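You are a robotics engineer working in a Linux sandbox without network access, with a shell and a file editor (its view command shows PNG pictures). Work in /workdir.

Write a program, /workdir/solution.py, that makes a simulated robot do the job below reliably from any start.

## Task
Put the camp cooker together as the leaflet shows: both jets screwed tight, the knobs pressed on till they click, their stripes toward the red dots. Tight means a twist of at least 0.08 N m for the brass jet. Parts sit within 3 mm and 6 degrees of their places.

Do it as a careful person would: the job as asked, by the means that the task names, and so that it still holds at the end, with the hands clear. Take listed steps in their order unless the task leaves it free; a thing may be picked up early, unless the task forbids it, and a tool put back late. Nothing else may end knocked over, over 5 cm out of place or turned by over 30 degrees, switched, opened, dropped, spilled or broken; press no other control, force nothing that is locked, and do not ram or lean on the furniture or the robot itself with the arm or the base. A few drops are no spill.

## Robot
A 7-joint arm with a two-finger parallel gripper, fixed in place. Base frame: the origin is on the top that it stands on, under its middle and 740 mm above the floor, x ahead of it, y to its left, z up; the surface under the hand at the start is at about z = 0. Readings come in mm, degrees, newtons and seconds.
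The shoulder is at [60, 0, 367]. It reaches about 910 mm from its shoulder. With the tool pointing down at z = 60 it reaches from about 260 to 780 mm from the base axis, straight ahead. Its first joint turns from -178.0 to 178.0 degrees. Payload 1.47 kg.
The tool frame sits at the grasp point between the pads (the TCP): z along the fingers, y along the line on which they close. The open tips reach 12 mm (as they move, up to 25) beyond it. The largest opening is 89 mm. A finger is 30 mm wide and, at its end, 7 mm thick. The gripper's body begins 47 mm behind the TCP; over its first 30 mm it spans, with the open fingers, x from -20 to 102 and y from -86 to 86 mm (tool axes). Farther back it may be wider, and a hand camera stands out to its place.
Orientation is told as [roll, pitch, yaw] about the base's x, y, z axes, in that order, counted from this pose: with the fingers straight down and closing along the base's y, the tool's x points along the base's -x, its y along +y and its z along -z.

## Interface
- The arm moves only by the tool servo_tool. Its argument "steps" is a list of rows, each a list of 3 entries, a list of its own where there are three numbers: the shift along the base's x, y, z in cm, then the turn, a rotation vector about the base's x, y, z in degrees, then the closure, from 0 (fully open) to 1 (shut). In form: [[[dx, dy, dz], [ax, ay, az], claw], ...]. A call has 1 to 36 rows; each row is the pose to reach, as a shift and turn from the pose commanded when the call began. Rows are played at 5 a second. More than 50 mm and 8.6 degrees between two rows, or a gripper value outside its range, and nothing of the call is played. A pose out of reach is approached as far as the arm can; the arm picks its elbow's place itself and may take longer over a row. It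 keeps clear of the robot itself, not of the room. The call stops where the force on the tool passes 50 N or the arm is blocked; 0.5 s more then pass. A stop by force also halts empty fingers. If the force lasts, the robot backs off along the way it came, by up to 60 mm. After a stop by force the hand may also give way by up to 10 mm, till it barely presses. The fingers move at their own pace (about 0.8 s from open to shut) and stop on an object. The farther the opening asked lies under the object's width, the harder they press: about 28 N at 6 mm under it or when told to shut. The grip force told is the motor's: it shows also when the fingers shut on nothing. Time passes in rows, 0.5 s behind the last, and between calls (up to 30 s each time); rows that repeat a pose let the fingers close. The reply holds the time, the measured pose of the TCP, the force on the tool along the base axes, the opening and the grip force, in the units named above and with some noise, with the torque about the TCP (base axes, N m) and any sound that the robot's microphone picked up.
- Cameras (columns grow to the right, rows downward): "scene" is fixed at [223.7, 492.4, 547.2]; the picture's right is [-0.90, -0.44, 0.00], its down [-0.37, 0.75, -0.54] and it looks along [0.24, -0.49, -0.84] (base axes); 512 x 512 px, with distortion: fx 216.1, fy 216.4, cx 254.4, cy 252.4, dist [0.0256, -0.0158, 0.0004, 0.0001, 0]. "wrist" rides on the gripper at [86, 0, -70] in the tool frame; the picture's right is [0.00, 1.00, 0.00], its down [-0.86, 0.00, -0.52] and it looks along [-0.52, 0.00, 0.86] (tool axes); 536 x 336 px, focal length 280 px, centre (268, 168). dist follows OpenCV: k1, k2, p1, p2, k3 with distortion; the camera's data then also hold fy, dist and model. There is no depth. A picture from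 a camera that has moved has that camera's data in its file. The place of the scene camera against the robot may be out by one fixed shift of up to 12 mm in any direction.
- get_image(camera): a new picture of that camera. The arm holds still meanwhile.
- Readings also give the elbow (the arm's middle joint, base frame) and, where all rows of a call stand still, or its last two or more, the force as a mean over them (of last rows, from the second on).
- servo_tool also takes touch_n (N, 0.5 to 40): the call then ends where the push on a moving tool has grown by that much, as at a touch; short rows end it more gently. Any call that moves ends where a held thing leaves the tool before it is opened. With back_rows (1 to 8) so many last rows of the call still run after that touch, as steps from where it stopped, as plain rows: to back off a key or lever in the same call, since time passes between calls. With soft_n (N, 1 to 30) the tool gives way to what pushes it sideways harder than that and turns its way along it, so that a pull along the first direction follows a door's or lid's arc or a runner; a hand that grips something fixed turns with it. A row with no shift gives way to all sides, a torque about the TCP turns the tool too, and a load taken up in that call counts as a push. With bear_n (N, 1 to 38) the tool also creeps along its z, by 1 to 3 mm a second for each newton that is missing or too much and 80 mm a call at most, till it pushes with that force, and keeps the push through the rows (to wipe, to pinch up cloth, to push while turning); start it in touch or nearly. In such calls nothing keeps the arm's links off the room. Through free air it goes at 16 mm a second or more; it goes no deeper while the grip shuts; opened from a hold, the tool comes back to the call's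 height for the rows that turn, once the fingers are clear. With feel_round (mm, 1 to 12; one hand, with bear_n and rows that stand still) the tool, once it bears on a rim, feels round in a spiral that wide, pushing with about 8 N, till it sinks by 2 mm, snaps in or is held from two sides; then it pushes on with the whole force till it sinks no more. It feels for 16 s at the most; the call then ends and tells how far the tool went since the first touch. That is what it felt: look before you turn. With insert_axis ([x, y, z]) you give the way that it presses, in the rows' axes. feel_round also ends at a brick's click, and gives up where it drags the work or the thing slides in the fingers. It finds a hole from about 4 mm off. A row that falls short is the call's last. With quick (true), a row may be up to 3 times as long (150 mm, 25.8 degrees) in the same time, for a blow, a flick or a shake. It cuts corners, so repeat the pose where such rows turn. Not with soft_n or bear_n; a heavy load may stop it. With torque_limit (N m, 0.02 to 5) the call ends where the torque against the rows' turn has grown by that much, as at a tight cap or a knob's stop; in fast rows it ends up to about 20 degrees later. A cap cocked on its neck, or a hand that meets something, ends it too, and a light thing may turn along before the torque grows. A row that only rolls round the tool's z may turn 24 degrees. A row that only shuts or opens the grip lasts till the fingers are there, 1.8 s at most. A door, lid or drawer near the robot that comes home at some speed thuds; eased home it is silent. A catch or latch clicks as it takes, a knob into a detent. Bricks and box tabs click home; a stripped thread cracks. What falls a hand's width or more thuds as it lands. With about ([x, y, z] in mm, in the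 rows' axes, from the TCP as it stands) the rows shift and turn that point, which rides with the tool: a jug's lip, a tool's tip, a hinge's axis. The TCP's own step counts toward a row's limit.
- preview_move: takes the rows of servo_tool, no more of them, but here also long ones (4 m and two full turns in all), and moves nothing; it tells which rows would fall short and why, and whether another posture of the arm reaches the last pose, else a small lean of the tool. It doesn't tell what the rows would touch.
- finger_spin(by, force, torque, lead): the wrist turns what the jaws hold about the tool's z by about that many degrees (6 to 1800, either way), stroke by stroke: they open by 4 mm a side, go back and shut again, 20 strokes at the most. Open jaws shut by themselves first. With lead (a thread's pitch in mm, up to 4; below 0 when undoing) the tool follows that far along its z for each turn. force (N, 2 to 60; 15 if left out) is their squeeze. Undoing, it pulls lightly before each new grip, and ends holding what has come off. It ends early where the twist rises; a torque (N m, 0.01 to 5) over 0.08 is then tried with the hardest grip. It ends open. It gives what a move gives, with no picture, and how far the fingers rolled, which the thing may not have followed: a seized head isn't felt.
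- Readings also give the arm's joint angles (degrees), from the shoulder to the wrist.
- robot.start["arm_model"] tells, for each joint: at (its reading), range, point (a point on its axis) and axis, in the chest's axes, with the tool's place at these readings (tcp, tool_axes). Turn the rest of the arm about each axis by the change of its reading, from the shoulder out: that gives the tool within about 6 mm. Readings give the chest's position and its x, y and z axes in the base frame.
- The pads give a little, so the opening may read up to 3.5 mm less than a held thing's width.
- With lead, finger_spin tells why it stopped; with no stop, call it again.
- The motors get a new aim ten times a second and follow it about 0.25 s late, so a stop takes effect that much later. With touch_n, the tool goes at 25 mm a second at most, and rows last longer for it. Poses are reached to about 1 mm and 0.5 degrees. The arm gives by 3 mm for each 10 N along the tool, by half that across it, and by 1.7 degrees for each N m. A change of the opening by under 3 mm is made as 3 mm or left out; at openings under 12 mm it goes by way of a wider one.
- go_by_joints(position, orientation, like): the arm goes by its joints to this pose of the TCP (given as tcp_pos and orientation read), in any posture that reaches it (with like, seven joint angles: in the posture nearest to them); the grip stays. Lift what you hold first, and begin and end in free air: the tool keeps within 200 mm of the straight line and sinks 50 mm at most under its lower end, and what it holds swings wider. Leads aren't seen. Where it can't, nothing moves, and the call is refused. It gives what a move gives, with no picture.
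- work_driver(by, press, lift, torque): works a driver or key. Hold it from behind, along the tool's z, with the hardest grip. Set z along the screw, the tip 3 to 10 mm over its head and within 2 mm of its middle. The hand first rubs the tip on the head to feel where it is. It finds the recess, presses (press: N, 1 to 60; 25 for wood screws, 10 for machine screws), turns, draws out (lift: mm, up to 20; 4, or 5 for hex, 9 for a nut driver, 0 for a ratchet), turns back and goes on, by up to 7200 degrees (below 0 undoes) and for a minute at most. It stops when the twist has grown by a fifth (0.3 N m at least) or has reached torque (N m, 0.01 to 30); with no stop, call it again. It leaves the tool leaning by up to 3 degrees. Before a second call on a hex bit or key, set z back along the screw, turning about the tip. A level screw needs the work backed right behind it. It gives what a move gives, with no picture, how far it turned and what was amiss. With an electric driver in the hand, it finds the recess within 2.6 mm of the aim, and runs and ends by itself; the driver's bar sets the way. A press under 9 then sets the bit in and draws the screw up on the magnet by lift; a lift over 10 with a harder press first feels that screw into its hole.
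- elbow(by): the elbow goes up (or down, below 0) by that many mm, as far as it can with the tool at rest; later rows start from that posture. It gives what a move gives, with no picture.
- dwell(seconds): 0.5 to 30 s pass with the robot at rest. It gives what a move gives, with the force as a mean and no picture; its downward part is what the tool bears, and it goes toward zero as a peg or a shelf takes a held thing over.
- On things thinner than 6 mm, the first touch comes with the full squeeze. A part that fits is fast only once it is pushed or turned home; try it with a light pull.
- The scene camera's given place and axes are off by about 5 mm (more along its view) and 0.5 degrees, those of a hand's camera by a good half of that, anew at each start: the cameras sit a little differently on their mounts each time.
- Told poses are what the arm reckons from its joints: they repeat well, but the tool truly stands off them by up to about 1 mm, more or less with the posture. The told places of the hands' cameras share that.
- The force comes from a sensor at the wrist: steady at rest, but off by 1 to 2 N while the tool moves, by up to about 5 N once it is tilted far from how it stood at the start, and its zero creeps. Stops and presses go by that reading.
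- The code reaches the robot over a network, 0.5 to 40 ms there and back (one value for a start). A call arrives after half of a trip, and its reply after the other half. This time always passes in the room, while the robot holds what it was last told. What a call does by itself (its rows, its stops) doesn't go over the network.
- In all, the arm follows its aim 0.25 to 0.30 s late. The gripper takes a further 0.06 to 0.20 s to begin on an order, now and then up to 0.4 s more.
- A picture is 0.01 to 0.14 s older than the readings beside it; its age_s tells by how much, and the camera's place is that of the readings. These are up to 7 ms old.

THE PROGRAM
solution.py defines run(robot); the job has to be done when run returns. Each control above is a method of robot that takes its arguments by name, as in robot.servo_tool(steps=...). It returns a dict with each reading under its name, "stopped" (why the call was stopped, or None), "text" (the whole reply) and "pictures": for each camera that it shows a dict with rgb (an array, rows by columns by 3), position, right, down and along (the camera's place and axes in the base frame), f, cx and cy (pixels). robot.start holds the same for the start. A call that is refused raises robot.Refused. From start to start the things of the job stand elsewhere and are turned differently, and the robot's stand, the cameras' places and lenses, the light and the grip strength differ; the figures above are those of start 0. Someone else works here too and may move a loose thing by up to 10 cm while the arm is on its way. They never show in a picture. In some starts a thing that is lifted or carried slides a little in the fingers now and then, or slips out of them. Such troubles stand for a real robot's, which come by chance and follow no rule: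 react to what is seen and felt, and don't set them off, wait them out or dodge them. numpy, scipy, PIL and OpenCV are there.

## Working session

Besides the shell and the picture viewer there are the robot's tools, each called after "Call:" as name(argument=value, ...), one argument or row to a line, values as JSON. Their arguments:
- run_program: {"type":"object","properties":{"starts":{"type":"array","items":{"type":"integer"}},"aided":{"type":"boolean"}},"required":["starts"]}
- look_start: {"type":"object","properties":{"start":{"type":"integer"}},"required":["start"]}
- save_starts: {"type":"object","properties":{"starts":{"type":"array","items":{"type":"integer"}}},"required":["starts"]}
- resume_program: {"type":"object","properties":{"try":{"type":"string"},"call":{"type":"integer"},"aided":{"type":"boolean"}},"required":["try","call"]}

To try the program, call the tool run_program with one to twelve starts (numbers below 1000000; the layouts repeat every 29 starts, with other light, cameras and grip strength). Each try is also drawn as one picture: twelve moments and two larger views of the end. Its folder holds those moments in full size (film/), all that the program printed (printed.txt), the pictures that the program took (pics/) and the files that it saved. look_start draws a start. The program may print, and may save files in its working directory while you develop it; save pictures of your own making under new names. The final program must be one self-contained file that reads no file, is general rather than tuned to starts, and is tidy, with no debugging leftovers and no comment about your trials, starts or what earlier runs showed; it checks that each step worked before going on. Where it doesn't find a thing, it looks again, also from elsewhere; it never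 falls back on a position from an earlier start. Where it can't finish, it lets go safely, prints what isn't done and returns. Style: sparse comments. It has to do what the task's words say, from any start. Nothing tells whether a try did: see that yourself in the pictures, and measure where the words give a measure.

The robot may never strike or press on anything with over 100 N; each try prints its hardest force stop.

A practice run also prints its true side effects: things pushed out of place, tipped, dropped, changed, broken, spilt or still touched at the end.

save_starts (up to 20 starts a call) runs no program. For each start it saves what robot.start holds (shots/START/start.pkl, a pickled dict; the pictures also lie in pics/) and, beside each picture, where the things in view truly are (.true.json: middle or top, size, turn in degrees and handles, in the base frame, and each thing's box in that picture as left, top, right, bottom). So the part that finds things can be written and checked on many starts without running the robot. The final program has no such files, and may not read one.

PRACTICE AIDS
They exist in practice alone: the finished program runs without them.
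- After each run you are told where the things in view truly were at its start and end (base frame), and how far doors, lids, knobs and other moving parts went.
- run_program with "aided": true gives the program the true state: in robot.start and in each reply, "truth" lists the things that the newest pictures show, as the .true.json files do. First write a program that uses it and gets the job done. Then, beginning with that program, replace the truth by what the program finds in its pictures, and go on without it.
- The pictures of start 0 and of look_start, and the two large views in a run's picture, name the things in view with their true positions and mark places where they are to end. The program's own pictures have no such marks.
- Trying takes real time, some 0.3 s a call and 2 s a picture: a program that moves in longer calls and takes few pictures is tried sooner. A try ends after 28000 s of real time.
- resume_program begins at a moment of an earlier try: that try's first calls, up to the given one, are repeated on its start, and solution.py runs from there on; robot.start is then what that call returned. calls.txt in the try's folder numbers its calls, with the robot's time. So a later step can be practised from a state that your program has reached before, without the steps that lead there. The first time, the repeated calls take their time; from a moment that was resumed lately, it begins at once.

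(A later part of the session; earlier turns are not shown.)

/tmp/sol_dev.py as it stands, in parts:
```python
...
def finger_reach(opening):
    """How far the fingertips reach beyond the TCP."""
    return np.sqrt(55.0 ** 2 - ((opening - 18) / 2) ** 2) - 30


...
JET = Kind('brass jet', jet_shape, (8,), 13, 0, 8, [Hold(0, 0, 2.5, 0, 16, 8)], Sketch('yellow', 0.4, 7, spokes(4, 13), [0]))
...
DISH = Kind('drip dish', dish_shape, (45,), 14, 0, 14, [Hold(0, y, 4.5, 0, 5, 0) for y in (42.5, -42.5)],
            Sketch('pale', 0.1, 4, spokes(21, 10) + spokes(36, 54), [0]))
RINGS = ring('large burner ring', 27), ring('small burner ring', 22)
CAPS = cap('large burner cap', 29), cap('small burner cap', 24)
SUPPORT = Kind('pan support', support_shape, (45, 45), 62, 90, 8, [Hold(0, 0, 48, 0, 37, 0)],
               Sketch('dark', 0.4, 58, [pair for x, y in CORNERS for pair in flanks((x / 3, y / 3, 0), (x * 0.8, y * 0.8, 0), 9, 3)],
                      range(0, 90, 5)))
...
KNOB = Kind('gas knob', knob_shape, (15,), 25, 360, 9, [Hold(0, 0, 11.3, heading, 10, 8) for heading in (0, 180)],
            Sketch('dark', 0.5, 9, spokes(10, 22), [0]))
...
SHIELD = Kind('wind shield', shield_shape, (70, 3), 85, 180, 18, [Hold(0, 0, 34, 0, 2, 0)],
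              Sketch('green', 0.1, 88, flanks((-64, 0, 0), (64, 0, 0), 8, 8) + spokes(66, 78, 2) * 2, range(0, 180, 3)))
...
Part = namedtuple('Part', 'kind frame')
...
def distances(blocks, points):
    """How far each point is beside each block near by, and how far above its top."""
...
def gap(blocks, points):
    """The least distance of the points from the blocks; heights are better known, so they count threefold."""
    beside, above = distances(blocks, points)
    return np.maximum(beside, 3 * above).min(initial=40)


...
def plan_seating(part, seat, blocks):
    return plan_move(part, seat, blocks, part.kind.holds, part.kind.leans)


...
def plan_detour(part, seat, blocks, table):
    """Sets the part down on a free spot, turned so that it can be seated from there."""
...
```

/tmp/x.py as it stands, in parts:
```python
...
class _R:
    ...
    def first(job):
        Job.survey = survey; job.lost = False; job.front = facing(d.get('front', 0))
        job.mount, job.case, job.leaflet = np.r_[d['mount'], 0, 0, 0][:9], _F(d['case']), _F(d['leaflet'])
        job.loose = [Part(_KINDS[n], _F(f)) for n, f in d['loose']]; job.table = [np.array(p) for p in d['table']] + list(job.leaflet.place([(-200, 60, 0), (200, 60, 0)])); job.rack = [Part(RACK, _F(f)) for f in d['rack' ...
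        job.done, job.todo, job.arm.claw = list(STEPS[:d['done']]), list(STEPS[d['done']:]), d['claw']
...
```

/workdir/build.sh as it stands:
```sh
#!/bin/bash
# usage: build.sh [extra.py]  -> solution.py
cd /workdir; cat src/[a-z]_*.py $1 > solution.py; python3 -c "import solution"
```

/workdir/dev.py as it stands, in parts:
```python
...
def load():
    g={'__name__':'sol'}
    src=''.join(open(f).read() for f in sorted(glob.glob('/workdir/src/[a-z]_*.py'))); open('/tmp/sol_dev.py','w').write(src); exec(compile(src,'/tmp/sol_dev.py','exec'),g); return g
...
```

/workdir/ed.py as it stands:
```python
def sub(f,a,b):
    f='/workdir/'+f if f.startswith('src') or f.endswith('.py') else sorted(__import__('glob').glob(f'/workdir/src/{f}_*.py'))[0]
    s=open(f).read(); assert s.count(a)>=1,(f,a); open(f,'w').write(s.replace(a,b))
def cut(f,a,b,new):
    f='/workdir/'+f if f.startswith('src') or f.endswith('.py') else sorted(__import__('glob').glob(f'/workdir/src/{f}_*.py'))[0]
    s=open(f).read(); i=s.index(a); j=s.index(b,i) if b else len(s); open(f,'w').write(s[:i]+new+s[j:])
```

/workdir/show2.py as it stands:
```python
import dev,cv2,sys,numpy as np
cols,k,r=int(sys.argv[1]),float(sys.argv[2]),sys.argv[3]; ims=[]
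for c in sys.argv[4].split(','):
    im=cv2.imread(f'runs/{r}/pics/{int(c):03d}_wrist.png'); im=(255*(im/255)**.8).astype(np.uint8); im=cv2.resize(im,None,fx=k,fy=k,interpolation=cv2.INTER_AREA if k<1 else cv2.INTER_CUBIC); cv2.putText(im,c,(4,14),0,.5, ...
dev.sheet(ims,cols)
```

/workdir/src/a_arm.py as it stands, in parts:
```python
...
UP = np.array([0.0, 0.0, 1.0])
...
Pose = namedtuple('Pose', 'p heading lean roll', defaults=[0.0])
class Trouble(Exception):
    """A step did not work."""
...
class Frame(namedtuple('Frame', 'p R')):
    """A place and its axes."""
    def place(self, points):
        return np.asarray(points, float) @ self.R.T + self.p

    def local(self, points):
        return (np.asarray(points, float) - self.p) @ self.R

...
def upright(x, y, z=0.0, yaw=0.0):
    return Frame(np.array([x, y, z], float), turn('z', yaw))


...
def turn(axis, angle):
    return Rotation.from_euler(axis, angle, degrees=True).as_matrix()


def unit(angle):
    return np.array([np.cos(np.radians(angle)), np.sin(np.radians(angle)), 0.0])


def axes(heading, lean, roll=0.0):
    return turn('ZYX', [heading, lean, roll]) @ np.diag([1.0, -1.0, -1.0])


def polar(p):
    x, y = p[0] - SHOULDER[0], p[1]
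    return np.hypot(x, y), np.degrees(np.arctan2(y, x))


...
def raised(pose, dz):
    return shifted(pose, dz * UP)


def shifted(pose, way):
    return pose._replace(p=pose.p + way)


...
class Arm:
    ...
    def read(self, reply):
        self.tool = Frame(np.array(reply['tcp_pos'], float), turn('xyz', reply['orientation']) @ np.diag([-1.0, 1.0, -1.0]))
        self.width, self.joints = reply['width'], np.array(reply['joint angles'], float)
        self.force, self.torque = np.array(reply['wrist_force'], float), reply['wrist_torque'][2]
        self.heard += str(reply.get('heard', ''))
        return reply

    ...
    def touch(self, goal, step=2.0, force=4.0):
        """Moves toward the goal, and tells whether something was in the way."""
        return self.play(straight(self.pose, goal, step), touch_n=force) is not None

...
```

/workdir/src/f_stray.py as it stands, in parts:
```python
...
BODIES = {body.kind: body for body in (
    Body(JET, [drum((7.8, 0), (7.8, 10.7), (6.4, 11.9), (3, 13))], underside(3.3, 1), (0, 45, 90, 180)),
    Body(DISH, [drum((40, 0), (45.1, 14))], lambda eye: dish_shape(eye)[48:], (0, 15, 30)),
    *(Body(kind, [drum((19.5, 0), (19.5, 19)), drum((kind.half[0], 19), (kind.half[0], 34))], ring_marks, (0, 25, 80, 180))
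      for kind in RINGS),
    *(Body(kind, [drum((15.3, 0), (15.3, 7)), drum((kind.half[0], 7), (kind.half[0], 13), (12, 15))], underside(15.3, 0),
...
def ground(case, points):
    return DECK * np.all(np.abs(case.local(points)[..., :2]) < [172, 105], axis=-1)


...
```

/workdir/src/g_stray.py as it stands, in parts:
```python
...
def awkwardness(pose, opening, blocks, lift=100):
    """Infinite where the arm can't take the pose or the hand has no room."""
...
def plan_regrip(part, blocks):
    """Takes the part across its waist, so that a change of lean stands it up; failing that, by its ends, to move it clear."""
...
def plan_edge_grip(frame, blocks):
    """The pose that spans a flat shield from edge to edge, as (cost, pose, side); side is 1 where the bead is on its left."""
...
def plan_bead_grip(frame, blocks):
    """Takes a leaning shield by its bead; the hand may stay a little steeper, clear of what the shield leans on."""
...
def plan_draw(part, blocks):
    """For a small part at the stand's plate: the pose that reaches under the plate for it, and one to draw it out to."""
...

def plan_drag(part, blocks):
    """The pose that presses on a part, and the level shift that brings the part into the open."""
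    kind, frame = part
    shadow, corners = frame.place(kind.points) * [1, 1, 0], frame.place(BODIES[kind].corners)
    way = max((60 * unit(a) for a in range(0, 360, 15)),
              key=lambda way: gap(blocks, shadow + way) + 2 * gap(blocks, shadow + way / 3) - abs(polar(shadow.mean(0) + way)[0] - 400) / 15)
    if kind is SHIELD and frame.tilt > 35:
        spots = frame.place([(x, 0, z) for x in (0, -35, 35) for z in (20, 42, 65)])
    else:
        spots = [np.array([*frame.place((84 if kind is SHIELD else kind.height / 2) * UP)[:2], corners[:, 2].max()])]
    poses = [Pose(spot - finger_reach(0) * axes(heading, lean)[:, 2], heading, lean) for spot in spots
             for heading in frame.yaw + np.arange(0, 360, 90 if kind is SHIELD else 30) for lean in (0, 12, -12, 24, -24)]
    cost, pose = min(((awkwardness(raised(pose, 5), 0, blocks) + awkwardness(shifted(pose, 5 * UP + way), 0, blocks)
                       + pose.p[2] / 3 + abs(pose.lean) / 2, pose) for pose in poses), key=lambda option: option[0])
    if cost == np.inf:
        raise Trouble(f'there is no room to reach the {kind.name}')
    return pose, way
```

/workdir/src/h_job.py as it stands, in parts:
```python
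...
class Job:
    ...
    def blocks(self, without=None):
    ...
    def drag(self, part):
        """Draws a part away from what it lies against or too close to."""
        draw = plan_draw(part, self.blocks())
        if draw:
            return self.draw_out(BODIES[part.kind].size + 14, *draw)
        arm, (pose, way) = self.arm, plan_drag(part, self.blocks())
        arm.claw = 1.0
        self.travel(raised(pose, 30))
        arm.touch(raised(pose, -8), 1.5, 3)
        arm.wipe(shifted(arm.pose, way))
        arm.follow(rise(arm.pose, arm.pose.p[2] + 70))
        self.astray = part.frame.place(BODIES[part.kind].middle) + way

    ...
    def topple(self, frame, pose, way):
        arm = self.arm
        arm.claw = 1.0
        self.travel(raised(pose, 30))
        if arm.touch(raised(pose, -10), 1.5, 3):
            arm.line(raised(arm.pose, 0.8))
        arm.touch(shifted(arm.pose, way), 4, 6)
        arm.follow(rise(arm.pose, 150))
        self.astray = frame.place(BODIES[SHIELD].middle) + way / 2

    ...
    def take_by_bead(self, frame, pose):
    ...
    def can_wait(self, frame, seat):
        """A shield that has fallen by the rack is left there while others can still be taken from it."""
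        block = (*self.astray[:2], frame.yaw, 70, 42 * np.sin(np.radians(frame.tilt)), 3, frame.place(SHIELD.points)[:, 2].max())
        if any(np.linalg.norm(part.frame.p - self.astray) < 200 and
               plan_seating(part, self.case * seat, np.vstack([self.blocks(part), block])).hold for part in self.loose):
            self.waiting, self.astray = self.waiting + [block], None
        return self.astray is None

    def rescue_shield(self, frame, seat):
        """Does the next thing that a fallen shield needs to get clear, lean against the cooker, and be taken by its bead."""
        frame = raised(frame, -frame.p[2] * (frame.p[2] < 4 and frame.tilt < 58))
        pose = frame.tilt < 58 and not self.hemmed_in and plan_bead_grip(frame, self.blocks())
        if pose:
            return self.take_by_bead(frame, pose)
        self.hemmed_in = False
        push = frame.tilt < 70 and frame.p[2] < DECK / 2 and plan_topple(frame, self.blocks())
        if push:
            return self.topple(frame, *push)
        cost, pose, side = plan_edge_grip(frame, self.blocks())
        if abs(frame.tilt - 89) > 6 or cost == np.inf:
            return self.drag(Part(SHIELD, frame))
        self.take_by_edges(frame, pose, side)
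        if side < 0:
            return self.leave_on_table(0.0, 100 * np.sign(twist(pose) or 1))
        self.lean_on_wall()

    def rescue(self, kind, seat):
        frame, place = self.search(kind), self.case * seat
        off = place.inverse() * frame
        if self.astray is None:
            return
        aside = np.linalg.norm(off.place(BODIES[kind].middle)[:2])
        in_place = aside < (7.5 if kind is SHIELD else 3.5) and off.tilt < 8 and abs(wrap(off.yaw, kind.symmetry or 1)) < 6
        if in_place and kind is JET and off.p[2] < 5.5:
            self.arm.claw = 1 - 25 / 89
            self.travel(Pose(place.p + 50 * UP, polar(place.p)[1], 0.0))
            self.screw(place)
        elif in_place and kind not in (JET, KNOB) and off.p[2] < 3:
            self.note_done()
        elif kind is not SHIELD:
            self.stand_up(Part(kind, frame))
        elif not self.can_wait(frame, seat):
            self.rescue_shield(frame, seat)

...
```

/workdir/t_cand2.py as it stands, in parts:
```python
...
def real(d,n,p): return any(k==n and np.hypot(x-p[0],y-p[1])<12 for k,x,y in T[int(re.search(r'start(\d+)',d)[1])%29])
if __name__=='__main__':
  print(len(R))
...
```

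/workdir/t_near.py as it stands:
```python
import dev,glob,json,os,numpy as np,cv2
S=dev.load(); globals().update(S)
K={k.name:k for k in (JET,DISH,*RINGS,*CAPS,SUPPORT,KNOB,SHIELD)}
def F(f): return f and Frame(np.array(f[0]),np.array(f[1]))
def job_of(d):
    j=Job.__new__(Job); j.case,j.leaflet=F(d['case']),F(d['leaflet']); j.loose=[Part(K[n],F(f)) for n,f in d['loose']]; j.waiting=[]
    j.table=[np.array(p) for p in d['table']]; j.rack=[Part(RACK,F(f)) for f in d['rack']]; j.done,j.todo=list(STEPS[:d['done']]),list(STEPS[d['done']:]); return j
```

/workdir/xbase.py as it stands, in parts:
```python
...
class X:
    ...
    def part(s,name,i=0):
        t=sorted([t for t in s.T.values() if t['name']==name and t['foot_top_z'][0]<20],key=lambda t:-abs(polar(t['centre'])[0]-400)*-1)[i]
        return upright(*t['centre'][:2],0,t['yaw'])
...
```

```bash
cd /workdir && ls runs/112_start53/pics | grep wrist.png | awk -F_ '$1>=525 && $1<=545' | tr '\n' ' '; echo; ls runs/112_start85/pics | grep wrist.png | awk -F_ '$1>=590 && $1<=635' | tr '\n' ' '; grep -a -n "" runs/112_start85/log.txt | sed -n '/\[605 /,/\[660 /p' | cut -c1-130 | head -20
```

```text
528_wrist.png 530_wrist.png 539_wrist.png 
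590_wrist.png 603_wrist.png 607_wrist.png 609_wrist.png 611_wrist.png 622_wrist.png 624_wrist.png 626_wrist.png 630_wrist.png 177:[605 #116 1517s] SEEK wind shield 1.30 [335.5 365.1  26.6] tilt 51 [(array([335., 363.,  30.]), 46)]
178:[605 #116 1517s] LEANS topple [-155.3  -85.1   75.6] [-100.2   50.2    0. ]
179:[607 #116 1554s]     touch [ 0.1  0.1 27.4] [ 0.5 -0.8  0.4] w 0.0
180:[609 #116 1557s]     touch [-58.3 -89.6  -0.2] [-2.   0.2  0.6] w 0.0
181:[631 #124 1618s] SEEK wind shield 1.43 [335.2 361.3  26.6] tilt 49 [(array([335., 363.,  30.]), 46)]
182:[631 #124 1618s] LEANS topple [-152.4  -83.7   79.1] [-100.1   49.3    0. ]
183:[633 #124 1649s]     touch [-0.2  0.2 28.7] [ 0.2 -1.1  0.4] w 0.0
184:[635 #124 1652s]     touch [-55.9 -87.   -0.2] [-2.  -0.7  0.7] w 0.0
185:[657 #132 1713s] SEEK wind shield 1.86 [334.2 361.3  28. ] tilt 47 [(array([334., 362.,  30.]), 46)]
186:[657 #132 1713s] LEANS topple [-153.1  -84.6   81. ] [-100.2   49.     0. ]
187:[659 #132 1744s]     touch [ 0.4 -0.2 26.9] [ 0.2 -1.3  1.2] w 0.0
188:[661 #132 1746s]     touch [-54.9 -84.9  -0.1] [-2.1 -0.8  0.5] w 0.0
189:[683 #140 1806s] SEEK wind shield 1.71 [334.7 362.9  30.9] tilt 44 [(array([334., 362.,  30.]), 46)]
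190:[683 #140 1806s] LEANS topple [-156.5  -91.    87.1] [-100.1   49.4    0. ]
191:[685 #140 1840s]     touch [-0.4  0.8 15.1] [ 0.4 -1.8  0.8] w 0.0
192:[687 #140 1842s]     touch [-54.4 -88.    0.1] [ 0.7 -1.7  0.7] w 0.0
193:[709 #148 1901s] SEEK wind shield 1.27 [334.8 363.7  30.2] tilt 52 [(array([334., 362.,  30.]), 46)]
194:[709 #148 1901s] LEANS topple [-153.3  -86.6   76.6] [-100.1   52.4    0. ]
195:[711 #148 1929s]     touch [-0.   0.5 26.3] [ 0.5 -1.7  0.4] w 0.0
196:[713 #148 1931s]     touch [-61.1 -90.8  -0.6] [-1.6 -0.6 -0.2] w 0.0
```

```bash
cd /workdir && python3 show2.py 2 1 112_start85 603,609 && cp v/a.png v/b.png && ls runs/112_start53/pics | grep wrist.png | awk -F_ '$1>=539 && $1<=560' | tr '\n' ' '; python3 show2.py 2 1 112_start53 $(ls runs/112_start53/pics | grep wrist.png | awk -F_ '$1>=539 && $1<=560 {print $1}' | sed -n '2,3p' | paste -sd,) && python3 -c "
import cv2,numpy as np
a,b=cv2.imread('v/a.png'),cv2.imread('v/b.png'); cv2.imwrite('v/c.png',np.vstack([b,a]))"
```

```text
539_wrist.png 549_wrist.png 552_wrist.png 556_wrist.png 558_wrist.png 
```

View /workdir/v/c.png

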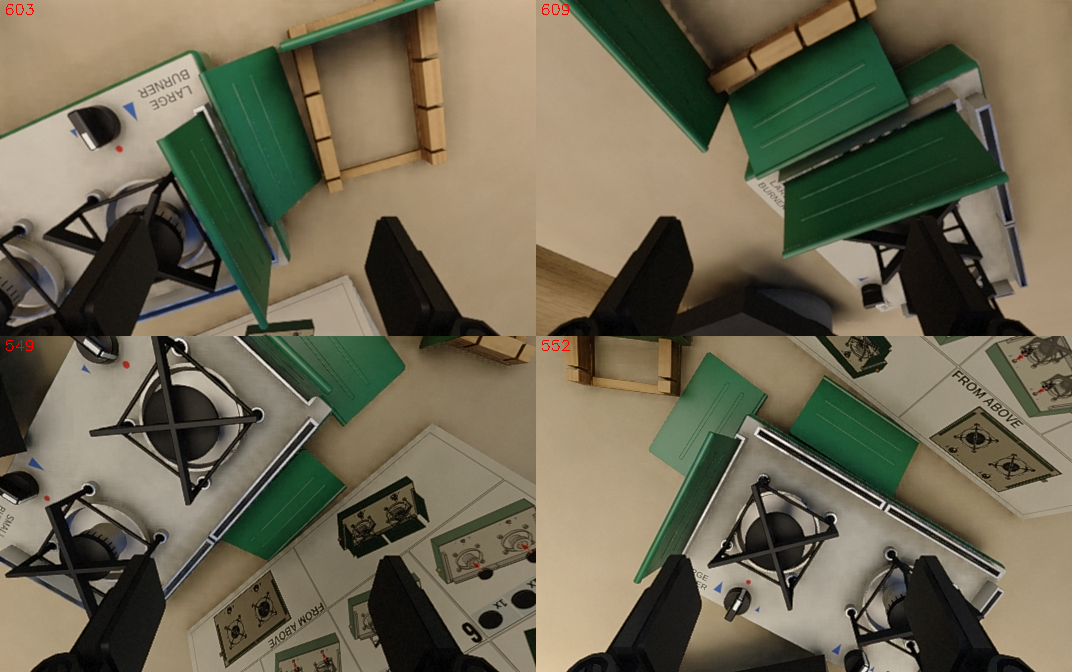

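```bash
cd /workdir && cat ed.py && ./py <<'E'
from ed import *
s=open('src/g_stray.py').read()
i=s.index('def plan_drag')
s=s[:i]+'''def ways_out(part, blocks):
    """Level shifts that bring the part into the open, the best first."""
    shadow, ways = part.frame.place(part.kind.points) * [1, 1, 0], []
    for angle in part.frame.yaw + np.arange(0, 360, 10):
        gaps = [gap(blocks, shadow + 20 * step * unit(angle)) for step in range(1, 10)]
        for steps in (3, 6, 9):
            way = 20 * steps * unit(angle)
            radius = polar(shadow.mean(0) + way)[0]
            if steps == 3 or radius < 560:
                ways.append((2 * steps + abs(radius - 400) / 15 - gaps[steps - 1] - 2 * min(gaps[:steps]), way))
    return [way for _, way in sorted(ways, key=lambda option: option[0])]


def plan_drag(part, blocks):
    """The pose that presses on a part, and the level shift that brings the part into the open."""
    kind, frame = part
    if kind is SHIELD and frame.tilt > 35:
        spots = frame.place([(x, 0, z) for x in (0, -35, 35) for z in (20, 42, 65)])
    else:
        top = frame.place(BODIES[kind].corners)[:, 2].max()
        spots = [np.array([*frame.place((84 if kind is SHIELD else kind.height / 2) * UP)[:2], top])]
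    poses = [Pose(spot - finger_reach(0) * axes(heading, lean)[:, 2], heading, lean) for spot in spots
             for heading in frame.yaw + np.arange(0, 360, 90 if kind is SHIELD else 30) for lean in (0, 12, -12, 24, -24)]
    presses = [(awkwardness(raised(pose, 5), 0, blocks) + pose.p[2] / 3 + abs(pose.lean) / 2, pose) for pose in poses]
    for way in ways_out(part, blocks)[:10]:
        cost, pose = min(((cost + max(awkwardness(shifted(pose, 5 * UP + t * way / 3), 0, blocks) for t in (1, 2, 3)), pose)
                          for cost, pose in presses if cost < np.inf), key=lambda option: option[0], default=(np.inf, None))
        if cost < np.inf:
            return pose, way
    raise Trouble(f'there is no room to reach the {kind.name}')
'''
open('src/g_stray.py','w').write(s)
sub('h',"""        arm.touch(raised(pose, -8), 1.5, 3)
        arm.wipe""","""        arm.touch(raised(pose, -40), 1.5, 3)
        arm.wipe""")
sub('h',"        arm.touch(shifted(arm.pose, way), 4, 6)\n","        self.hemmed_in = arm.touch(shifted(arm.pose, way), 4, 6)\n")
sub('h',"def rescue_shield(self, frame, seat):","def rescue_shield(self, frame):")
sub('h',"self.rescue_shield(frame, seat)","self.rescue_shield(frame)")
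sub('h',"""        pose = frame.tilt < 58 and not self.hemmed_in and plan_bead_grip(frame, self.blocks())
        if pose:
            return self.take_by_bead(frame, pose)
        self.hemmed_in = False
        push = frame.tilt < 70""","""        free, self.hemmed_in = not self.hemmed_in, False
        pose = free and frame.tilt < 58 and plan_bead_grip(frame, self.blocks())
        if pose:
            return self.take_by_bead(frame, pose)
        push = free and frame.tilt < 70""")
sub('h',"""        block = (*self.astray[:2], frame.yaw, 70,""","""        self.waiting = [block for block in self.waiting if np.linalg.norm(self.astray[:2] - block[:2]) > 20]
        block = (*self.astray[:2], frame.yaw, 70,""")
E
./build.sh; grep -a "DRAG plan\|SEEK" runs/112_start55/log.txt | sed -n 9,22p | cut -c1-130; ls runs/112_start55/pics | grep true | tail -2; python3 - <<'E'
import json
for r in (51,53,55,85):
    d=json.load(open(f'/workdir/runs/112_start{r}/snap.json')); print(r,[(k,v['done']) for k,v in d.items()][-6:])
E
cat resume.sh drill2.py
```

```text
def sub(f,a,b):
    f='/workdir/'+f if f.startswith('src') or f.endswith('.py') else sorted(__import__('glob').glob(f'/workdir/src/{f}_*.py'))[0]
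    s=open(f).read(); assert s.count(a)>=1,(f,a); open(f,'w').write(s.replace(a,b))
def cut(f,a,b,new):
    f='/workdir/'+f if f.startswith('src') or f.endswith('.py') else sorted(__import__('glob').glob(f'/workdir/src/{f}_*.py'))[0]
    s=open(f).read(); i=s.index(a); j=s.index(b,i) if b else len(s); open(f,'w').write(s[:i]+new+s[j:])
[650 #129 1518s] SEEK wind shield 1.59 [ 239.7 -136.8   41.5] tilt 23 [(array([ 239., -137.,   40.]), 23)]
[704 #138 1664s] SEEK wind shield 1.91 [465.3 -45.8   0.5] tilt 89 [(array([466., -45.,   2.]), 89)]
[704 #138 1664s] DRAG plan [443.2 -41.8  25.2] -4 0 [15.5 58.   0. ]
[724 #142 1728s] SEEK wind shield 2.07 [480.2  10.7   1.2] tilt 88 [(array([481.,  11.,   2.]), 89)]
[724 #142 1728s] DRAG plan [458.1  15.   26.2] -13 0 [-15.5 -58.    0. ]
[743 #146 1794s] SEEK wind shield 1.80 [463.9 -41.4   0.9] tilt 89 [(array([465., -41.,   2.]), 89)]
[743 #146 1794s] DRAG plan [441.6 -37.9  25.7] -3 0 [15.5 58.   0. ]
[763 #150 1860s] SEEK wind shield 2.02 [478.   15.5   1.5] tilt 88 [(array([479.,  16.,   2.]), 89)]
[763 #150 1860s] DRAG plan [450.3 -15.5  27.3] -7 0 [ 0. 60.  0.]
[780 #154 1924s] SEEK wind shield 1.91 [477.4  53.3   1.2] tilt 87 [(array([478.,  54.,   2.]), 89)]
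[780 #154 1924s] DRAG plan [492.7  14.6  23.7] 77 0 [ 0. 60.  0.]
[799 #158 1988s] SEEK wind shield 2.00 [478.5 111.8   1.3] tilt 87 [(array([479., 112.,   2.]), 89)]
[799 #158 1988s] DRAG plan [493.6  73.   24.7] 69 0 [ -0. -60.   0.]
51 [('457', 11), ('480', 12), ('525', 12), ('549', 13), ('610', 14), ('814', 15)]
53 [('414', 11), ('432', 12), ('462', 12), ('486', 13), ('663', 13), ('688', 14)]
55 [('413', 12), ('437', 13), ('521', 13), ('527', 13), ('559', 13), ('580', 14)]
85 [('303', 9), ('323', 10), ('357', 11), ('382', 12), ('471', 12), ('497', 13)]
#!/bin/bash
# resume.sh RUN DONE [extra.py]: builds solution.py that goes on from the step DONE of RUN; prints the call number
python3 - "$1" "$2" <<'P'
import json,sys
S=json.load(open(f'/workdir/runs/{sys.argv[1]}/snap.json')); n=min(int(k) for k,v in S.items() if v['done']==int(sys.argv[2]))
open('/tmp/r.py','w').write(open('/workdir/dbg.py').read()+'\n_restore(%r)\n_J["n"]=%d\n'%(S[str(n)],n)); print('call',n)
P
[ -n "$3" ] && cat "$3" >> /tmp/r.py
/workdir/build.sh /tmp/r.py
# drill: the first carry of each listed step is dropped somewhere on its way by opening the fingers
import random as _rd
_DROP = {}
_travel = Job.travel
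def _drop(job, goal):
    k = len(job.done)
    if not job.load or k not in _DROP or goal.p[2] < 70 or job.load.width > 3 and k > 11: return _travel(job, goal)
    rng = _rd.Random(int(job.case.p[0]) + k); lo, hi, *to = _DROP.pop(k)
    if to: goal = Pose(np.array(to[:3], float), polar(to)[1] + to[3], 0.0)
    arm, glide = job.arm, job.arm.glide
    def part_way(way, step):
        n = max(2, int(len(way) * rng.uniform(lo, hi))); glide(way[:max(n - 3, 1)], step)
        rows = [r for a, b in zip([arm.pose] + way[max(n - 3, 1):n + 1], way[max(n - 3, 1):n + 1]) for r in straight(a, b, step)][:6] or [arm.pose]
        claw = max(1 - (arm.width + (30 if job.load.kind is SHIELD else 12)) / 89, 0)
        steps = [[((tool_at(q).p - arm.aim.p) / 10).tolist(), Rotation.from_matrix(tool_at(q).R @ arm.aim.R.T).as_rotvec(degrees=True).tolist(),
                  1.0 if i < len(rows) - 3 else claw] for i, q in enumerate(rows)]
        arm.read(arm.robot.servo_tool(steps=steps)); arm.aim = arm.tool; arm.play([arm.pose] * 3); job.load = job.load._replace(width=200)
        raise Trouble('drill drop %s %.2f at %s' % (job.load.kind.name, n / len(way), arm.tool.place(job.load.held.p)))
    arm.glide = part_way
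    try: _travel(job, goal)
    finally: del arm.glide
Job.travel = _drop
_adv = Job.advance
def _capped(job):
    _J['tries'] = _J.get('tries', 0) + 1 if _J.get('left') == len(job.todo) else 0; _J['left'] = len(job.todo)
    if _J['tries'] > 9 or len(job.done) >= _J.get('until', 99): job.todo.clear(); return
    _adv(job)
Job.advance = _capped
_TOPPLE = {}
_travel2 = Job.travel
def _topple(job, goal):
    k = len(job.done)
    if not job.load or k not in _TOPPLE: return _travel2(job, goal)
    roll, z = _TOPPLE.pop(k); arm = job.arm
    spot = free_spots(job.table, job.blocks())[0][1]
    over = Pose(spot + 130 * UP, polar(spot)[1], 0.0); _travel(job, over)
    arm.line(over._replace(roll=roll)); arm.line(Pose(spot + z * UP, over.heading, 0.0, roll))
    at = arm.tool.place(job.load.held.p); arm.jaws(arm.width + 25); arm.line(raised(arm.pose, 60)); arm.line(over)
    job.astray, job.load = at, None
    raise Trouble('drill topple at %s' % at)
Job.travel = _topple
_SLIDE = {}
_grip = Job.grip
def _slid(job, plan):
    _grip(job, plan); k = len(job.done)
    if k in _SLIDE:
        s, arm = _SLIDE.pop(k), job.arm; top = arm.pose
        arm.line(raised(top, -26), 6); arm.jaws(16); arm.line(raised(top, s - 26), 6); arm.jaws(0); arm.play([arm.pose]); _log('LEANS slid', s, arm.width)
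        arm.line(raised(top, max(0, s - 26)), 6)
Job.grip = _slid
_cl = Job.check_load
def _cl2(job, view):
    before = job.load.held; _cl(job, view); _log('LEANS check', (job.load.held.p - before.p), job.arm.width)
Job.check_load = _cl2
_ASKEW = set()
_cl3 = Job.check_load
def _cl4(job, view):
    if len(job.done) in _ASKEW: _ASKEW.remove(len(job.done)); raise Trouble('drill askew')
    _cl3(job, view)
Job.check_load = _cl4
_SLUMP = set()
_lean = Job.lean_on_wall
def _slump(job):
    if len(job.done) not in _SLUMP: return _lean(job)
    _SLUMP.remove(len(job.done)); _J['tries'] = 0
    arm, out = job.arm, job.case.R[:, 0]
    pose = Pose(job.case.place([WALL + 57, WALL_Y, 9.0]), job.case.yaw + 90, 0.0, 42.0); pose = pose._replace(p=tool_at(pose).place([0, -42.5, -12.5]))
    job.travel(shifted(pose, 25 * UP + 20 * out)); arm.touch(pose, 2, 2)
    job.load, job.astray = None, job.case.place([WALL + 15, WALL_Y, 0])
    arm.jaws(89); arm.line(shifted(arm.pose, 25 * out + 20 * UP), 3); arm.line(Pose(arm.pose.p + 110 * UP, pose.heading, 0.0))
Job.lean_on_wall = _slump
```

```bash
cd /workdir; ./py <<'E'
exec(open('t_near.py').read())
import time
np.set_printoptions(precision=0,suppress=True)
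def sh(c,yaw,tilt):
    R=turn('ZX',[yaw,tilt]); return Frame(np.array(c,float)-R@[0,0,42.5],R)
for r,k,c,dy,t in ((55,'580',(466,-45,2),90,89),(55,'580',(466,-45,2),-90,89),(55,'580',(466,-45,2),0,89),(53,'486',(272,411,2),0,89),(53,'486',(272,411,2),180,89),(85,'497',(354,360,30),-90,46),(85,'497',(354,360,30),90,46),(55,'437',(441,153,30),0,46),(53,'688',(58,504,2),90,89)):
    j=job_of(json.load(open(f'runs/112_start{r}/snap.json'))[k])
    f=sh(c,j.case.yaw+dy,t); t0=time.time()
    try: pose,way=plan_drag(Part(SHIELD,f),j.blocks()); print(r,'at',j.case.local(c),'bead',j.case.local(f.place(82*UP)),'way',way@j.case.R,'lean',pose.lean,'%.1fs'%(time.time()-t0),gap(j.blocks(),f.place(SHIELD.points)*[1,1,0]+way).round())
    except Trouble as e: print(r,e)
E
```

```text
55 at [ 82. 161.   2.] bead [121. 161.   3.] way [-59.  10.   0.] lean 0 0.5s -11.0
55 at [ 82. 161.   2.] bead [ 42. 161.   3.] way [-59.  10.   0.] lean 0 0.5s -11.0
55 at [ 82. 161.   2.] bead [ 82. 121.   3.] way [-59.  10.   0.] lean 0 0.6s 16.0
53 at [  2. 144.   2.] bead [  2. 105.   3.] way [ 59. -10.  -0.] lean 0 0.2s -13.0
53 at [  2. 144.   2.] bead [  2. 184.   3.] way [ 59. -10.  -0.] lean 0 0.2s -13.0
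85 at [-197.  -11.   30.] bead [-225.  -11.   57.] way [   0. -180.    0.] lean 12 0.4s 16.0
85 at [-197.  -11.   30.] bead [-168.  -11.   57.] way [   0. -180.    0.] lean 12 0.3s 16.0
55 at [-116.  130.   30.] bead [-116.  101.   58.] way [46. 39. -0.] lean 0 0.6s 29.0
53 at [-217.   65.    2.] bead [-178.   65.    3.] way [ -31. -177.    0.] lean 0 0.5s 34.0
```

```bash
cd /workdir && ./py <<'E'
from ed import *
sub('src/g_stray.py',"""for step in range(1, 10)]
        for steps in (3, 6, 9):
            way = 20 * steps * unit(angle)
            radius = polar(shadow.mean(0) + way)[0]
            if steps == 3 or radius < 560:
                ways.append((2 * steps + abs(radius - 400) / 15 - gaps[steps - 1] - 2 * min(gaps[:steps]), way))
""","""for step in range(1, 19)]
        for steps in range(3, 19, 3):
            radius = polar(shadow.mean(0) + 20 * steps * unit(angle))[0]
            cost = 1.5 * steps + abs(radius - 400) / 15 - gaps[steps - 1] - 2 * min(gaps[:steps])
            if steps == 3 or radius < 620:
                ways.append((cost, min(20 * steps, 180) * unit(angle)))
""")
sub('src/g_stray.py','"""Level shifts that bring the part into the open, the best first."""','"""Level shifts that bring the part into the open or toward it, the best first."""')
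sub('src/g_stray.py',"np.arange(0, 360, 10):\n        gaps","np.arange(0, 360, 5):\n        gaps")
sub('src/g_stray.py',"ways_out(part, blocks)[:10]","ways_out(part, blocks)[:20]")
E
./build.sh; cat > t_drag.py <<'E'
exec(open('t_near.py').read())
import time
np.set_printoptions(precision=0,suppress=True)
def sh(c,yaw,tilt):
    R=turn('ZX',[yaw,tilt]); return Frame(np.array(c,float)-R@[0,0,42.5],R)
for r,k,c,dy,t in ((55,'580',(466,-45,2),0,89),(55,'580',(479,112,2),0,89),(53,'486',(272,411,2),0,89),(53,'486',(272,411,2),180,89),(85,'497',(354,360,30),90,46),(55,'437',(441,153,30),0,46),(53,'688',(58,504,2),90,89),(51,'480',(271,453,2),90,89)):
    j=job_of(json.load(open(f'runs/112_start{r}/snap.json'))[k])
    f=sh(c,j.case.yaw+dy,t); print(r,'at',j.case.local(c),end=' ')
    for _ in range(4):
        t0=time.time()
        if t>80 and plan_edge_grip(f,j.blocks())[0]<np.inf: print('EDGE',end=''); break
        try: pose,way=plan_drag(Part(SHIELD,f),j.blocks()); print('way',way@j.case.R,pose.lean,'%.1fs'%(time.time()-t0),gap(j.blocks(),f.place(SHIELD.points)*[1,1,0]+way).round(),end=' | '); f=shifted(f,way)
        except Trouble as e: print(e,end=''); break
        if t<80: break
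    print()
E
python3 t_drag.py
```

```text
55 at [ 82. 161.   2.] way [-60.   5.   0.] 0 0.6s 19.0 | way [60. -0. -0.] 0 0.6s 19.0 | way [-60.   0.   0.] 0 0.7s 19.0 | way [60. -0. -0.] 0 0.6s 19.0 | 
55 at [-76. 169.   2.] way [-60.   0.   0.] 0 0.6s 21.0 | way [60. -0. -0.] 0 0.6s 20.0 | way [-60.   0.   0.] 0 0.6s 21.0 | way [60. -0. -0.] 0 0.6s 20.0 | 
53 at [  2. 144.   2.] way [-60.  -5.   0.] 0 0.4s -8.0 | way [-60.   5.   0.] 0 0.5s -7.0 | way [-60.   0.   0.] -12 0.4s -3.0 | way [60. -0. -0.] -12 0.5s -7.0 | 
53 at [  2. 144.   2.] way [-60.  -5.   0.] 0 0.4s -8.0 | way [-60.   5.   0.] 0 0.4s -7.0 | way [-60.   0.   0.] -12 0.4s -3.0 | way [60. -0. -0.] -12 0.5s -7.0 | 
85 at [-197.  -11.   30.] way [ -16. -179.    0.] 12 0.3s 15.0 | 
55 at [-116.  130.   30.] way [46. 39. -0.] 0 0.6s 29.0 | 
53 at [-217.   65.    2.] way [ -31. -177.    0.] 0 0.6s 34.0 | EDGE
51 at [-344.  -37.    2.] EDGE
```

```bash
cd /workdir && ./py <<'E'
from ed import *
sub('src/g_stray.py',"- gaps[steps - 1] - 2 * min(gaps[:steps])","- 2 * gaps[steps - 1] - 4 * min(*gaps[:steps], 10)")
E
./build.sh; python3 t_drag.py
```

```text
55 at [ 82. 161.   2.] way [180.  -0.  -0.] 0 1.0s 15.0 | EDGE
55 at [-76. 169.   2.] way [-60.   0.   0.] 0 0.9s 21.0 | way [60. -0. -0.] 0 0.9s 20.0 | way [-60.   0.   0.] 0 0.9s 21.0 | way [60. -0. -0.] 0 0.9s 20.0 | 
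53 at [  2. 144.   2.] way [-60.  -5.   0.] 0 0.6s -8.0 | way [-60.   5.   0.] 0 0.8s -7.0 | way [-60.   0.   0.] -12 0.7s -3.0 | way [60. -0. -0.] -12 0.9s -7.0 | 
53 at [  2. 144.   2.] way [-60.  -5.   0.] 0 0.9s -8.0 | way [-60.   5.   0.] 0 0.7s -7.0 | way [-60.   0.   0.] -12 0.7s -3.0 | way [60. -0. -0.] -12 0.9s -7.0 | 
85 at [-197.  -11.   30.] way [ -16. -179.    0.] 12 0.6s 15.0 | 
55 at [-116.  130.   30.] way [46. 39. -0.] 0 1.3s 29.0 | 
53 at [-217.   65.    2.] way [ -31. -177.    0.] 0 0.9s 34.0 | EDGE
51 at [-344.  -37.    2.] EDGE
```

```bash
cd /workdir && ./py <<'E'
exec(open('t_drag.py').read().split('for r,k')[0])
for r,k,c in ((55,'580',(479,112,2)),(53,'486',(272,411,2))):
    j=job_of(json.load(open(f'runs/112_start{r}/snap.json'))[k]); f=sh(c,j.case.yaw,89); sd=f.place(SHIELD.points)*[1,1,0]
    print(j.case.local(j.leaflet.p), round(j.leaflet.yaw-j.case.yaw), [j.case.local(p.frame.p)[:2] for p in j.rack][:4])
    for a in (0,-5,180,175,170,160):
        print(a,np.array([gap(j.blocks(),sd+30*s*unit(j.case.yaw+a)) for s in range(0,15)]), round(polar(sd.mean(0)+360*unit(j.case.yaw+a))[0]))
E
```

```text
[ 21. 231.  -0.] -1 [array([-313.,  191.]), array([-337.,  111.]), array([-348.,   71.]), array([-326.,  152.])]
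0 [20. 19. 19. 18. 18. 18. 17. 17. 16. 16. 16. 16. 16. 20. 40.] 485
-5 [20. 19. 16. 14. 11.  9.  6.  3.  1. -2. -4. -1. 29. 40. 40.] 457
180 [ 20.  20.  21.  21.   7.  -9. -10. -12. -17. -17. -16. -16. -16.   3.  11.] 644
175 [ 20.  18.  15.  13.   4. -19. -22. -22. -21. -22. -22. -21. -21. -20. -17.] 664
170 [ 20.  15.  10.   5.   1. -12. -15. -18. -15. -13. -13. -11.  -8.  10.  15.] 683
160 [ 20.  10.  -0. -10. -20. -30. -22. -22. -14.  -6.   2.  13.  23.  34.  40.] 717
[-27. 178.   0.] -4 [array([-314.,   74.]), array([-366.,  190.]), array([-348.,  151.]), array([-331.,  112.])]
0 [-16. -18. -20. -22. -22. -22. -22. -22. -14.  16.  40.  40.  40.  40.  40.] 509
-5 [-16. -15. -15. -14. -14. -16. -19. -21. -13.  16.  40.  40.  40.  40.  40.] 481
180 [-16. -14. -11.  -9.  -7.  -5.  -3. -11. -12. -15. -21. -22. -22. -22. -20.] 666
175 [-16. -16. -17. -17. -17. -18. -18. -19. -22. -21. -19. -18. -19. -22. -21.] 686
170 [-16. -19. -22. -25. -28. -31. -34. -37. -40. -41. -22. -22. -21. -17. -20.] 706
160 [-16. -24. -32. -40. -48. -57. -65. -73. -79. -50. -21. -12.  -5.   3.  11.] 741
```

```bash
cd /workdir && ./py <<'E'
from ed import *
cut('src/g_stray.py',"        gaps = [gap(blocks, shadow","    return [way for","""        step = 30 * unit(angle)
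        gaps = [gap(blocks, shadow + count * step) for count in range(1, 17)]
        for count in range(2, 17, 2):
            radius = polar(shadow.mean(0) + count * step)[0]
            cost = 2 * count + abs(radius - 400) / 15 - 2 * gaps[count - 1] - 4 * min(*gaps[:count], 10)
            if count == 2 or radius < 620:
                ways.append((cost, min(count, 6) * step))
""")
E
./build.sh; python3 t_drag.py; ./py <<'E'
exec(open('t_drag.py').read().split('for r,k')[0])
j=job_of(json.load(open(f'runs/112_start55/snap.json'))['413'])
for kind,p in ((RINGS[0],j.leaflet.place([150,-22,0])),(RINGS[0],j.leaflet.place([0,-22,0])),(DISH,j.case.place([0,152,0])),(DISH,j.case.place([228,0,0])),(CAPS[0],j.case.place([50,-135,0])),(JET,j.case.place([-182,0,0])),(KNOB,j.case.place([0,121,0])),(RINGS[0],np.array([790,-300,0.]))):
    f=upright(*p[:2])
    try: pose,way=plan_drag(Part(kind,f),j.blocks()); print(kind.name,j.case.local(p),way@j.case.R,pose.lean)
    except Trouble as e: print(kind.name,e)
E
```

```text
55 at [ 82. 161.   2.] way [180.  -0.  -0.] 0 1.1s 15.0 | EDGE
55 at [-76. 169.   2.] way [180.  -0.  -0.] 0 0.9s 17.0 | way [180.  -0.  -0.] 0 1.2s 16.0 | EDGE
53 at [  2. 144.   2.] way [-60.  -5.   0.] 0 0.8s -8.0 | way [-60.   5.   0.] 0 1.2s -7.0 | way [-60.   0.   0.] -12 0.5s -3.0 | way [180.  -0.  -0.] -12 0.8s -16.0 | 
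53 at [  2. 144.   2.] way [-60.  -5.   0.] 0 1.0s -8.0 | way [-60.   5.   0.] 0 0.9s -7.0 | way [-60.   0.   0.] -12 0.7s -3.0 | way [180.  -0.  -0.] -12 0.8s -16.0 | 
85 at [-197.  -11.   30.] way [ -16. -179.    0.] 12 0.6s 15.0 | 
55 at [-116.  130.   30.] way [46. 39. -0.] 0 1.2s 29.0 | 
53 at [-217.   65.    2.] way [ -31. -177.    0.] 0 0.9s 34.0 | EDGE
51 at [-344.  -37.    2.] EDGE
large burner ring [172. 202.   0.] [ 80. -90.   0.] 0
large burner ring [ 22. 208.   0.] [-45. -40.  -0.] 0
drip dish [  0. 152.  -0.] [-57.  19.  -0.] 0
drip dish [228.   0.  -0.] [41. 44.  0.] 0
large burner cap there is no room to reach the large burner cap
brass jet there is no room to reach the brass jet
gas knob [ -0. 121.   0.] [45. 40.  0.] 0
large burner ring [327. 493.   0.] [ -3. -60.   0.] -24
```

```bash
cd /workdir && sed -n '/^# A sketch finds/,/^# The two dark/p' src/e_parts.py; sed -n 1,14p src/d_case.py
```

```text
# A sketch finds a thing from above: at a height, a tint is stronger at the first point of each pair.
Sketch = namedtuple('Sketch', 'tint contrast height pairs yaws')
# A hold: the fingertips' place on the part (lowest corner's height), the tool's heading there, the part's
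# width there, and how far the fingers shift along the part when the tool leans.
Hold = namedtuple('Hold', 'x y tips heading width shift')
LEANS = sorted(range(-30, 31, 3), key=abs)


class Kind:
    """symmetry is the least turn that leaves the part the same; entry is how far it goes down into its seat;
    sag is how far it can slide down in the fingers and still be held."""

    def __init__(self, name, shape, half, height, symmetry, entry, holds, sketch):
        self.name, self.shape, self.half, self.height = name, shape, half, height
        self.symmetry, self.entry, self.holds, self.sketch = symmetry, entry, holds, sketch
        self.spare_holds, self.slack, self.sag, self.leans = [], 18.0, 0.0, LEANS
        if len(half) == 1:
            self.blocks, rim = [(0, 0, 0, 0, 0, half[0], height)], circle(half[0], 0, 16)
        else:
            self.blocks, rim = [(0, 0, 0, *half, 0, height)], rectangle(0, 0, *half, 0, [12, 8], 0)
        self.points = np.vstack([rim[:, :3], rim[::2, :3] / 2, rim[:, :3] + height * UP])


def ring(name, radius):
    return Kind(name, ring_shape(radius + 0.05), (radius,), 34, 0, 12.5, [Hold(0, 0, 19, 0, 2 * radius, 0)],
                Sketch('pale', 0.1, 34, spokes(radius - 3, radius + 4) + spokes(19, 12, 8), [0]))


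def cap(name, radius):
    return Kind(name, cap_shape(radius - 0.1), (radius,), 15, 0, 7, [Hold(0, 0, 3.5, 0, 2 * radius, 6)],
                Sketch('dark', 0.5, 11, spokes(radius - 3, radius + 4), [0]))


JET = Kind('brass jet', jet_shape, (8,), 13, 0, 8, [Hold(0, 0, 2.5, 0, 16, 8)], Sketch('yellow', 0.4, 7, spokes(4, 13), [0]))
JET.leans = [0]
DISH = Kind('drip dish', dish_shape, (45,), 14, 0, 14, [Hold(0, y, 4.5, 0, 5, 0) for y in (42.5, -42.5)],
            Sketch('pale', 0.1, 4, spokes(21, 10) + spokes(36, 54), [0]))
RINGS = ring('large burner ring', 27), ring('small burner ring', 22)
CAPS = cap('large burner cap', 29), cap('small burner cap', 24)
SUPPORT = Kind('pan support', support_shape, (45, 45), 62, 90, 8, [Hold(0, 0, 48, 0, 37, 0)],
               Sketch('dark', 0.4, 58, [pair for x, y in CORNERS for pair in flanks((x / 3, y / 3, 0), (x * 0.8, y * 0.8, 0), 9, 3)],
                      range(0, 90, 5)))
SUPPORT.blocks = [(0, 0, 45, 58, 0, 3, 62), (0, 0, -45, 58, 0, 3, 62), (0, 0, 0, 41, 41, 3, 31)]
KNOB = Kind('gas knob', knob_shape, (15,), 25, 360, 9, [Hold(0, 0, 11.3, heading, 10, 8) for heading in (0, 180)],
            Sketch('dark', 0.5, 9, spokes(10, 22), [0]))
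KNOB.spare_holds = [Hold(0, 0, 2.5, heading, 29.4, 8) for heading in range(0, 360, 30)]
SHIELD = Kind('wind shield', shield_shape, (70, 3), 85, 180, 18, [Hold(0, 0, 34, 0, 2, 0)],
              Sketch('green', 0.1, 88, flanks((-64, 0, 0), (64, 0, 0), 8, 8) + spokes(66, 78, 2) * 2, range(0, 180, 3)))
SHIELD.spare_holds, SHIELD.slack, SHIELD.sag, SHIELD.leans = [Hold(0, 0, 60, 0, 6, 0)], 13.0, 38.0, LEANS[:11]
RACK = Kind('bay of the rack', None, (58, 22), 21, 180, 0, [], None)
SOCKETS = Sketch('dark', 0.3, 62, [np.add(pair, [x + dx, dy, 0]) for x in SIDES for dx, dy in CORNERS for pair in spokes(1, 14, 4)],
                 range(0, 180, 2))
# The two dark drawings at the leaflet's foot: points in them, and the ways from there to bare paper.


DECK, BURNER_Y, SPINDLE_Y, DOT_Y = 55.3, 9.1, -85.0, -62.0
SIDES = (-80.0, 80.0)
SLOTS = ((-159.9, 5.1, 90.0), (-75.9, 91.0, 0.0), (75.9, 91.0, 0.0), (159.9, 5.1, 90.0))
SLOT_TOP, RACK_FLOOR = 73.1, 6.0
CORNERS = ((41, 41), (-41, 41), (-41, -41), (41, -41))


def case_edges():
    rows = [stroke((-160, -104.4, DECK), (160, -104.4, DECK), (0, -1, 0), 24, -1)]
    for x in SIDES:
        rows += [circle(2.9, DECK, 12, 1, (x, DOT_Y)), circle(8, DECK, 16, 1, (x, SPINDLE_Y)),
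                 polygon([(x - 30.6, -90.75), (x - 21.2, -90.75), (x - 25.9, -76)], DECK, [3, 4, 4], 1),
```

```bash
cd /workdir && nproc && cat > t_cover.py <<'E'
exec(open('t_near.py').read())
import sys,multiprocessing as mp,collections
np.set_printoptions(precision=0,suppress=True)
LIE={JET:(0,90),DISH:(0,),RINGS[0]:(0,80),RINGS[1]:(0,80),CAPS[0]:(0,),CAPS[1]:(0,),SUPPORT:(0,),KNOB:(0,125)}
def case(a):
    run,step,seed=a; rng=np.random.default_rng(seed)
    S=json.load(open(f'runs/{run}/snap.json')); ds=[v for v in S.values() if v['done']==step]
    if not ds: return None
    j=job_of(ds[0]); kind,seat=j.todo[0]; body=BODIES[kind]
    j.loose.pop([p.kind for p in j.loose].index(kind)); others=[p for p in j.loose]
    tilt=rng.choice(LIE[kind]); B=j.blocks()
    for _ in range(3000):
        R=turn('ZYZ',[rng.uniform(0,360),tilt,90*(tilt>0)]); p=j.case.place([rng.uniform(-240,240),rng.uniform(-170,170),0]); g=ground(j.case,p)
        if (g>0)!=(seed%2): continue
        f=Frame(p-R@body.middle*[1,1,0]+(g-(body.corners@R[2]).min())*UP,R)
        pts=f.place(np.vstack([body.corners,body.middle]) if tilt else kind.points)
        be,ab=distances(B,pts+UP*.5); room=np.where(ab<0,be,99).min(initial=99)
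        if g and not np.all(ground(j.case,pts)>0): continue
        if room>0 and (g or room<12): break
    else: return None
    tr=[]; at=j.case.local(f.p)
    for _ in range(4):
        part=Part(kind,f)
        if tilt==0 and not g:
            pl=plan_seating(part,j.case*seat,B)
            if pl.hold or plan_detour(part,j.case*seat,B,j.table).hold: tr.append('ok'); break
        elif plan_regrip(part,B).pose: tr.append('ok'); break
        if plan_draw(part,B): tr+=['draw','ok']; break
        try: pose,way=plan_drag(part,B)
        except Trouble: tr.append('noroom'); break
        f=shifted(f,way); tr.append('drag')
        if g and not ground(j.case,f.p): f=raised(f,-g); g=0
    return kind.name,int(tilt),'deck' if seed%2 else 'wall',tr,at,run,round(polar(j.case.place(at))[0]),a
if __name__=='__main__':
    runs=[os.path.basename(os.path.dirname(p)) for p in glob.glob('runs/098*/snap.json')+glob.glob('runs/112*/snap.json')]
    jobs=[(r,s,1000*i+10*s+k) for i,r in enumerate(runs) for s in (0,2,4,6,8,10) for k in range(int(sys.argv[1]))]
    with mp.Pool(4) as P: out=[o for o in P.map(case,jobs,4) if o]
    import pickle; pickle.dump(out,open('/tmp/cover.pkl','wb'))
    C=collections.defaultdict(list)
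    for o in out: C[o[:3]].append(o)
    for k,v in sorted(C.items()): print(k,len(v),'drag',sum('drag' in o[3] for o in v),'fail',sum(o[3][-1]!='ok' for o in v),[(*o[4][:2].round().astype(int).tolist(),o[6]) for o in v if o[3][-1]!='ok'][:5])
E
OMP_NUM_THREADS=1 timeout 550 python3 t_cover.py 4
```

```text
2
```

```bash
cd /workdir && pkill -f t_cover; cat > /tmp/tt.py <<'E'
import sys; sys.path.insert(0,'/workdir')
import t_cover,time
for s in (0,2,4,6,8,10):
    for k in (0,1):
        t=time.time(); o=t_cover.case(('112_start55',s,10*s+k)); print(o and o[:5],round(time.time()-t,1),flush=True)
E
OMP_NUM_THREADS=1 timeout 200 python3 /tmp/tt.py
```

```text
('brass jet', 90, 'wall', ['ok'], array([192.,  34.,   8.])) 1.6
('brass jet', 0, 'deck', ['ok'], array([ 18., -58.,  55.])) 2.1
('drip dish', 0, 'wall', ['ok'], array([233.,  66.,   0.])) 0.6
('drip dish', 0, 'deck', ['ok'], array([ 25., -39.,  55.])) 3.3
('large burner ring', 80, 'wall', ['ok'], array([-165., -122.,   23.])) 2.4
('large burner ring', 80, 'deck', ['ok'], array([-16., -55.,  78.])) 0.4
('large burner cap', 0, 'wall', ['ok'], array([-207., -105.,   -0.])) 0.5
('large burner cap', 0, 'deck', ['ok'], array([119., -75.,  55.])) 1.2
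('pan support', 0, 'wall', ['ok'], array([-15., 170.,  -0.])) 0.0
None 0.4
('gas knob', 125, 'wall', ['ok'], array([ 162., -156.,   18.])) 0.7
('gas knob', 0, 'deck', ['ok'], array([  4., -44.,  55.])) 3.8
```

```bash
cd /workdir && sed -i 's/mp.Pool(4)/mp.Pool(2)/' t_cover.py && (OMP_NUM_THREADS=1 OPENBLAS_NUM_THREADS=1 timeout 1500 python3 t_cover.py 4 > /tmp/cover.txt 2>&1; cat /tmp/cover.txt)
```

```text
(no output)
```

```bash
cd /workdir; cat /tmp/cover.txt; ps aux | grep -c t_cover; ls runs/098*/snap.json runs/112*/snap.json | wc -l; ls -la /tmp/cover.pkl; cat dev.py | head -20
```

```text
1
12
import json,glob,os,cv2,numpy as np,sys
np.set_printoptions(precision=2,suppress=True,linewidth=170)
def picture(f):
    j=json.load(open(f[:-4]+'.json')); j={k:(np.array(v) if isinstance(v,list) else v) for k,v in j.items()}
    j['rgb']=cv2.imread(f)[:,:,::-1].copy(); return j
def dataset(run):
    fs=sorted(glob.glob(f'runs/{run}/pics/*wrist.png'))[1:]; log=json.load(open(f'runs/{run}/log.json'))
    T={}
    for l in log:
        for t in l['truth']: T[(t['name'],tuple(t['centre']))]=t
    return [picture(f) for f in fs],log,list(T.values())
def load():
    g={'__name__':'sol'}
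    src=''.join(open(f).read() for f in sorted(glob.glob('/workdir/src/[a-z]_*.py'))); open('/tmp/sol_dev.py','w').write(src); exec(compile(src,'/tmp/sol_dev.py','exec'),g); return g
def view_of(S,p,opening=89):
    from scipy.spatial.transform import Rotation as Rot
    cam=S['Frame'](p['position'],Rot.from_matrix(np.c_[p['right'],p['down'],p['along']]).as_matrix())
    a=np.array([-.5167,0,.8562]); inl=S['Frame'](np.array([86.4,-.75,-70.3]),np.c_[[0,1,0],np.cross(a,[0,1,0]),a])
    return S['View'](p,cam*inl.inverse(),opening)
def overlay(S,v,items,k=4,box=None,size=None,gamma=.7):ls: cannot access '/tmp/cover.pkl': No such file or directory
```

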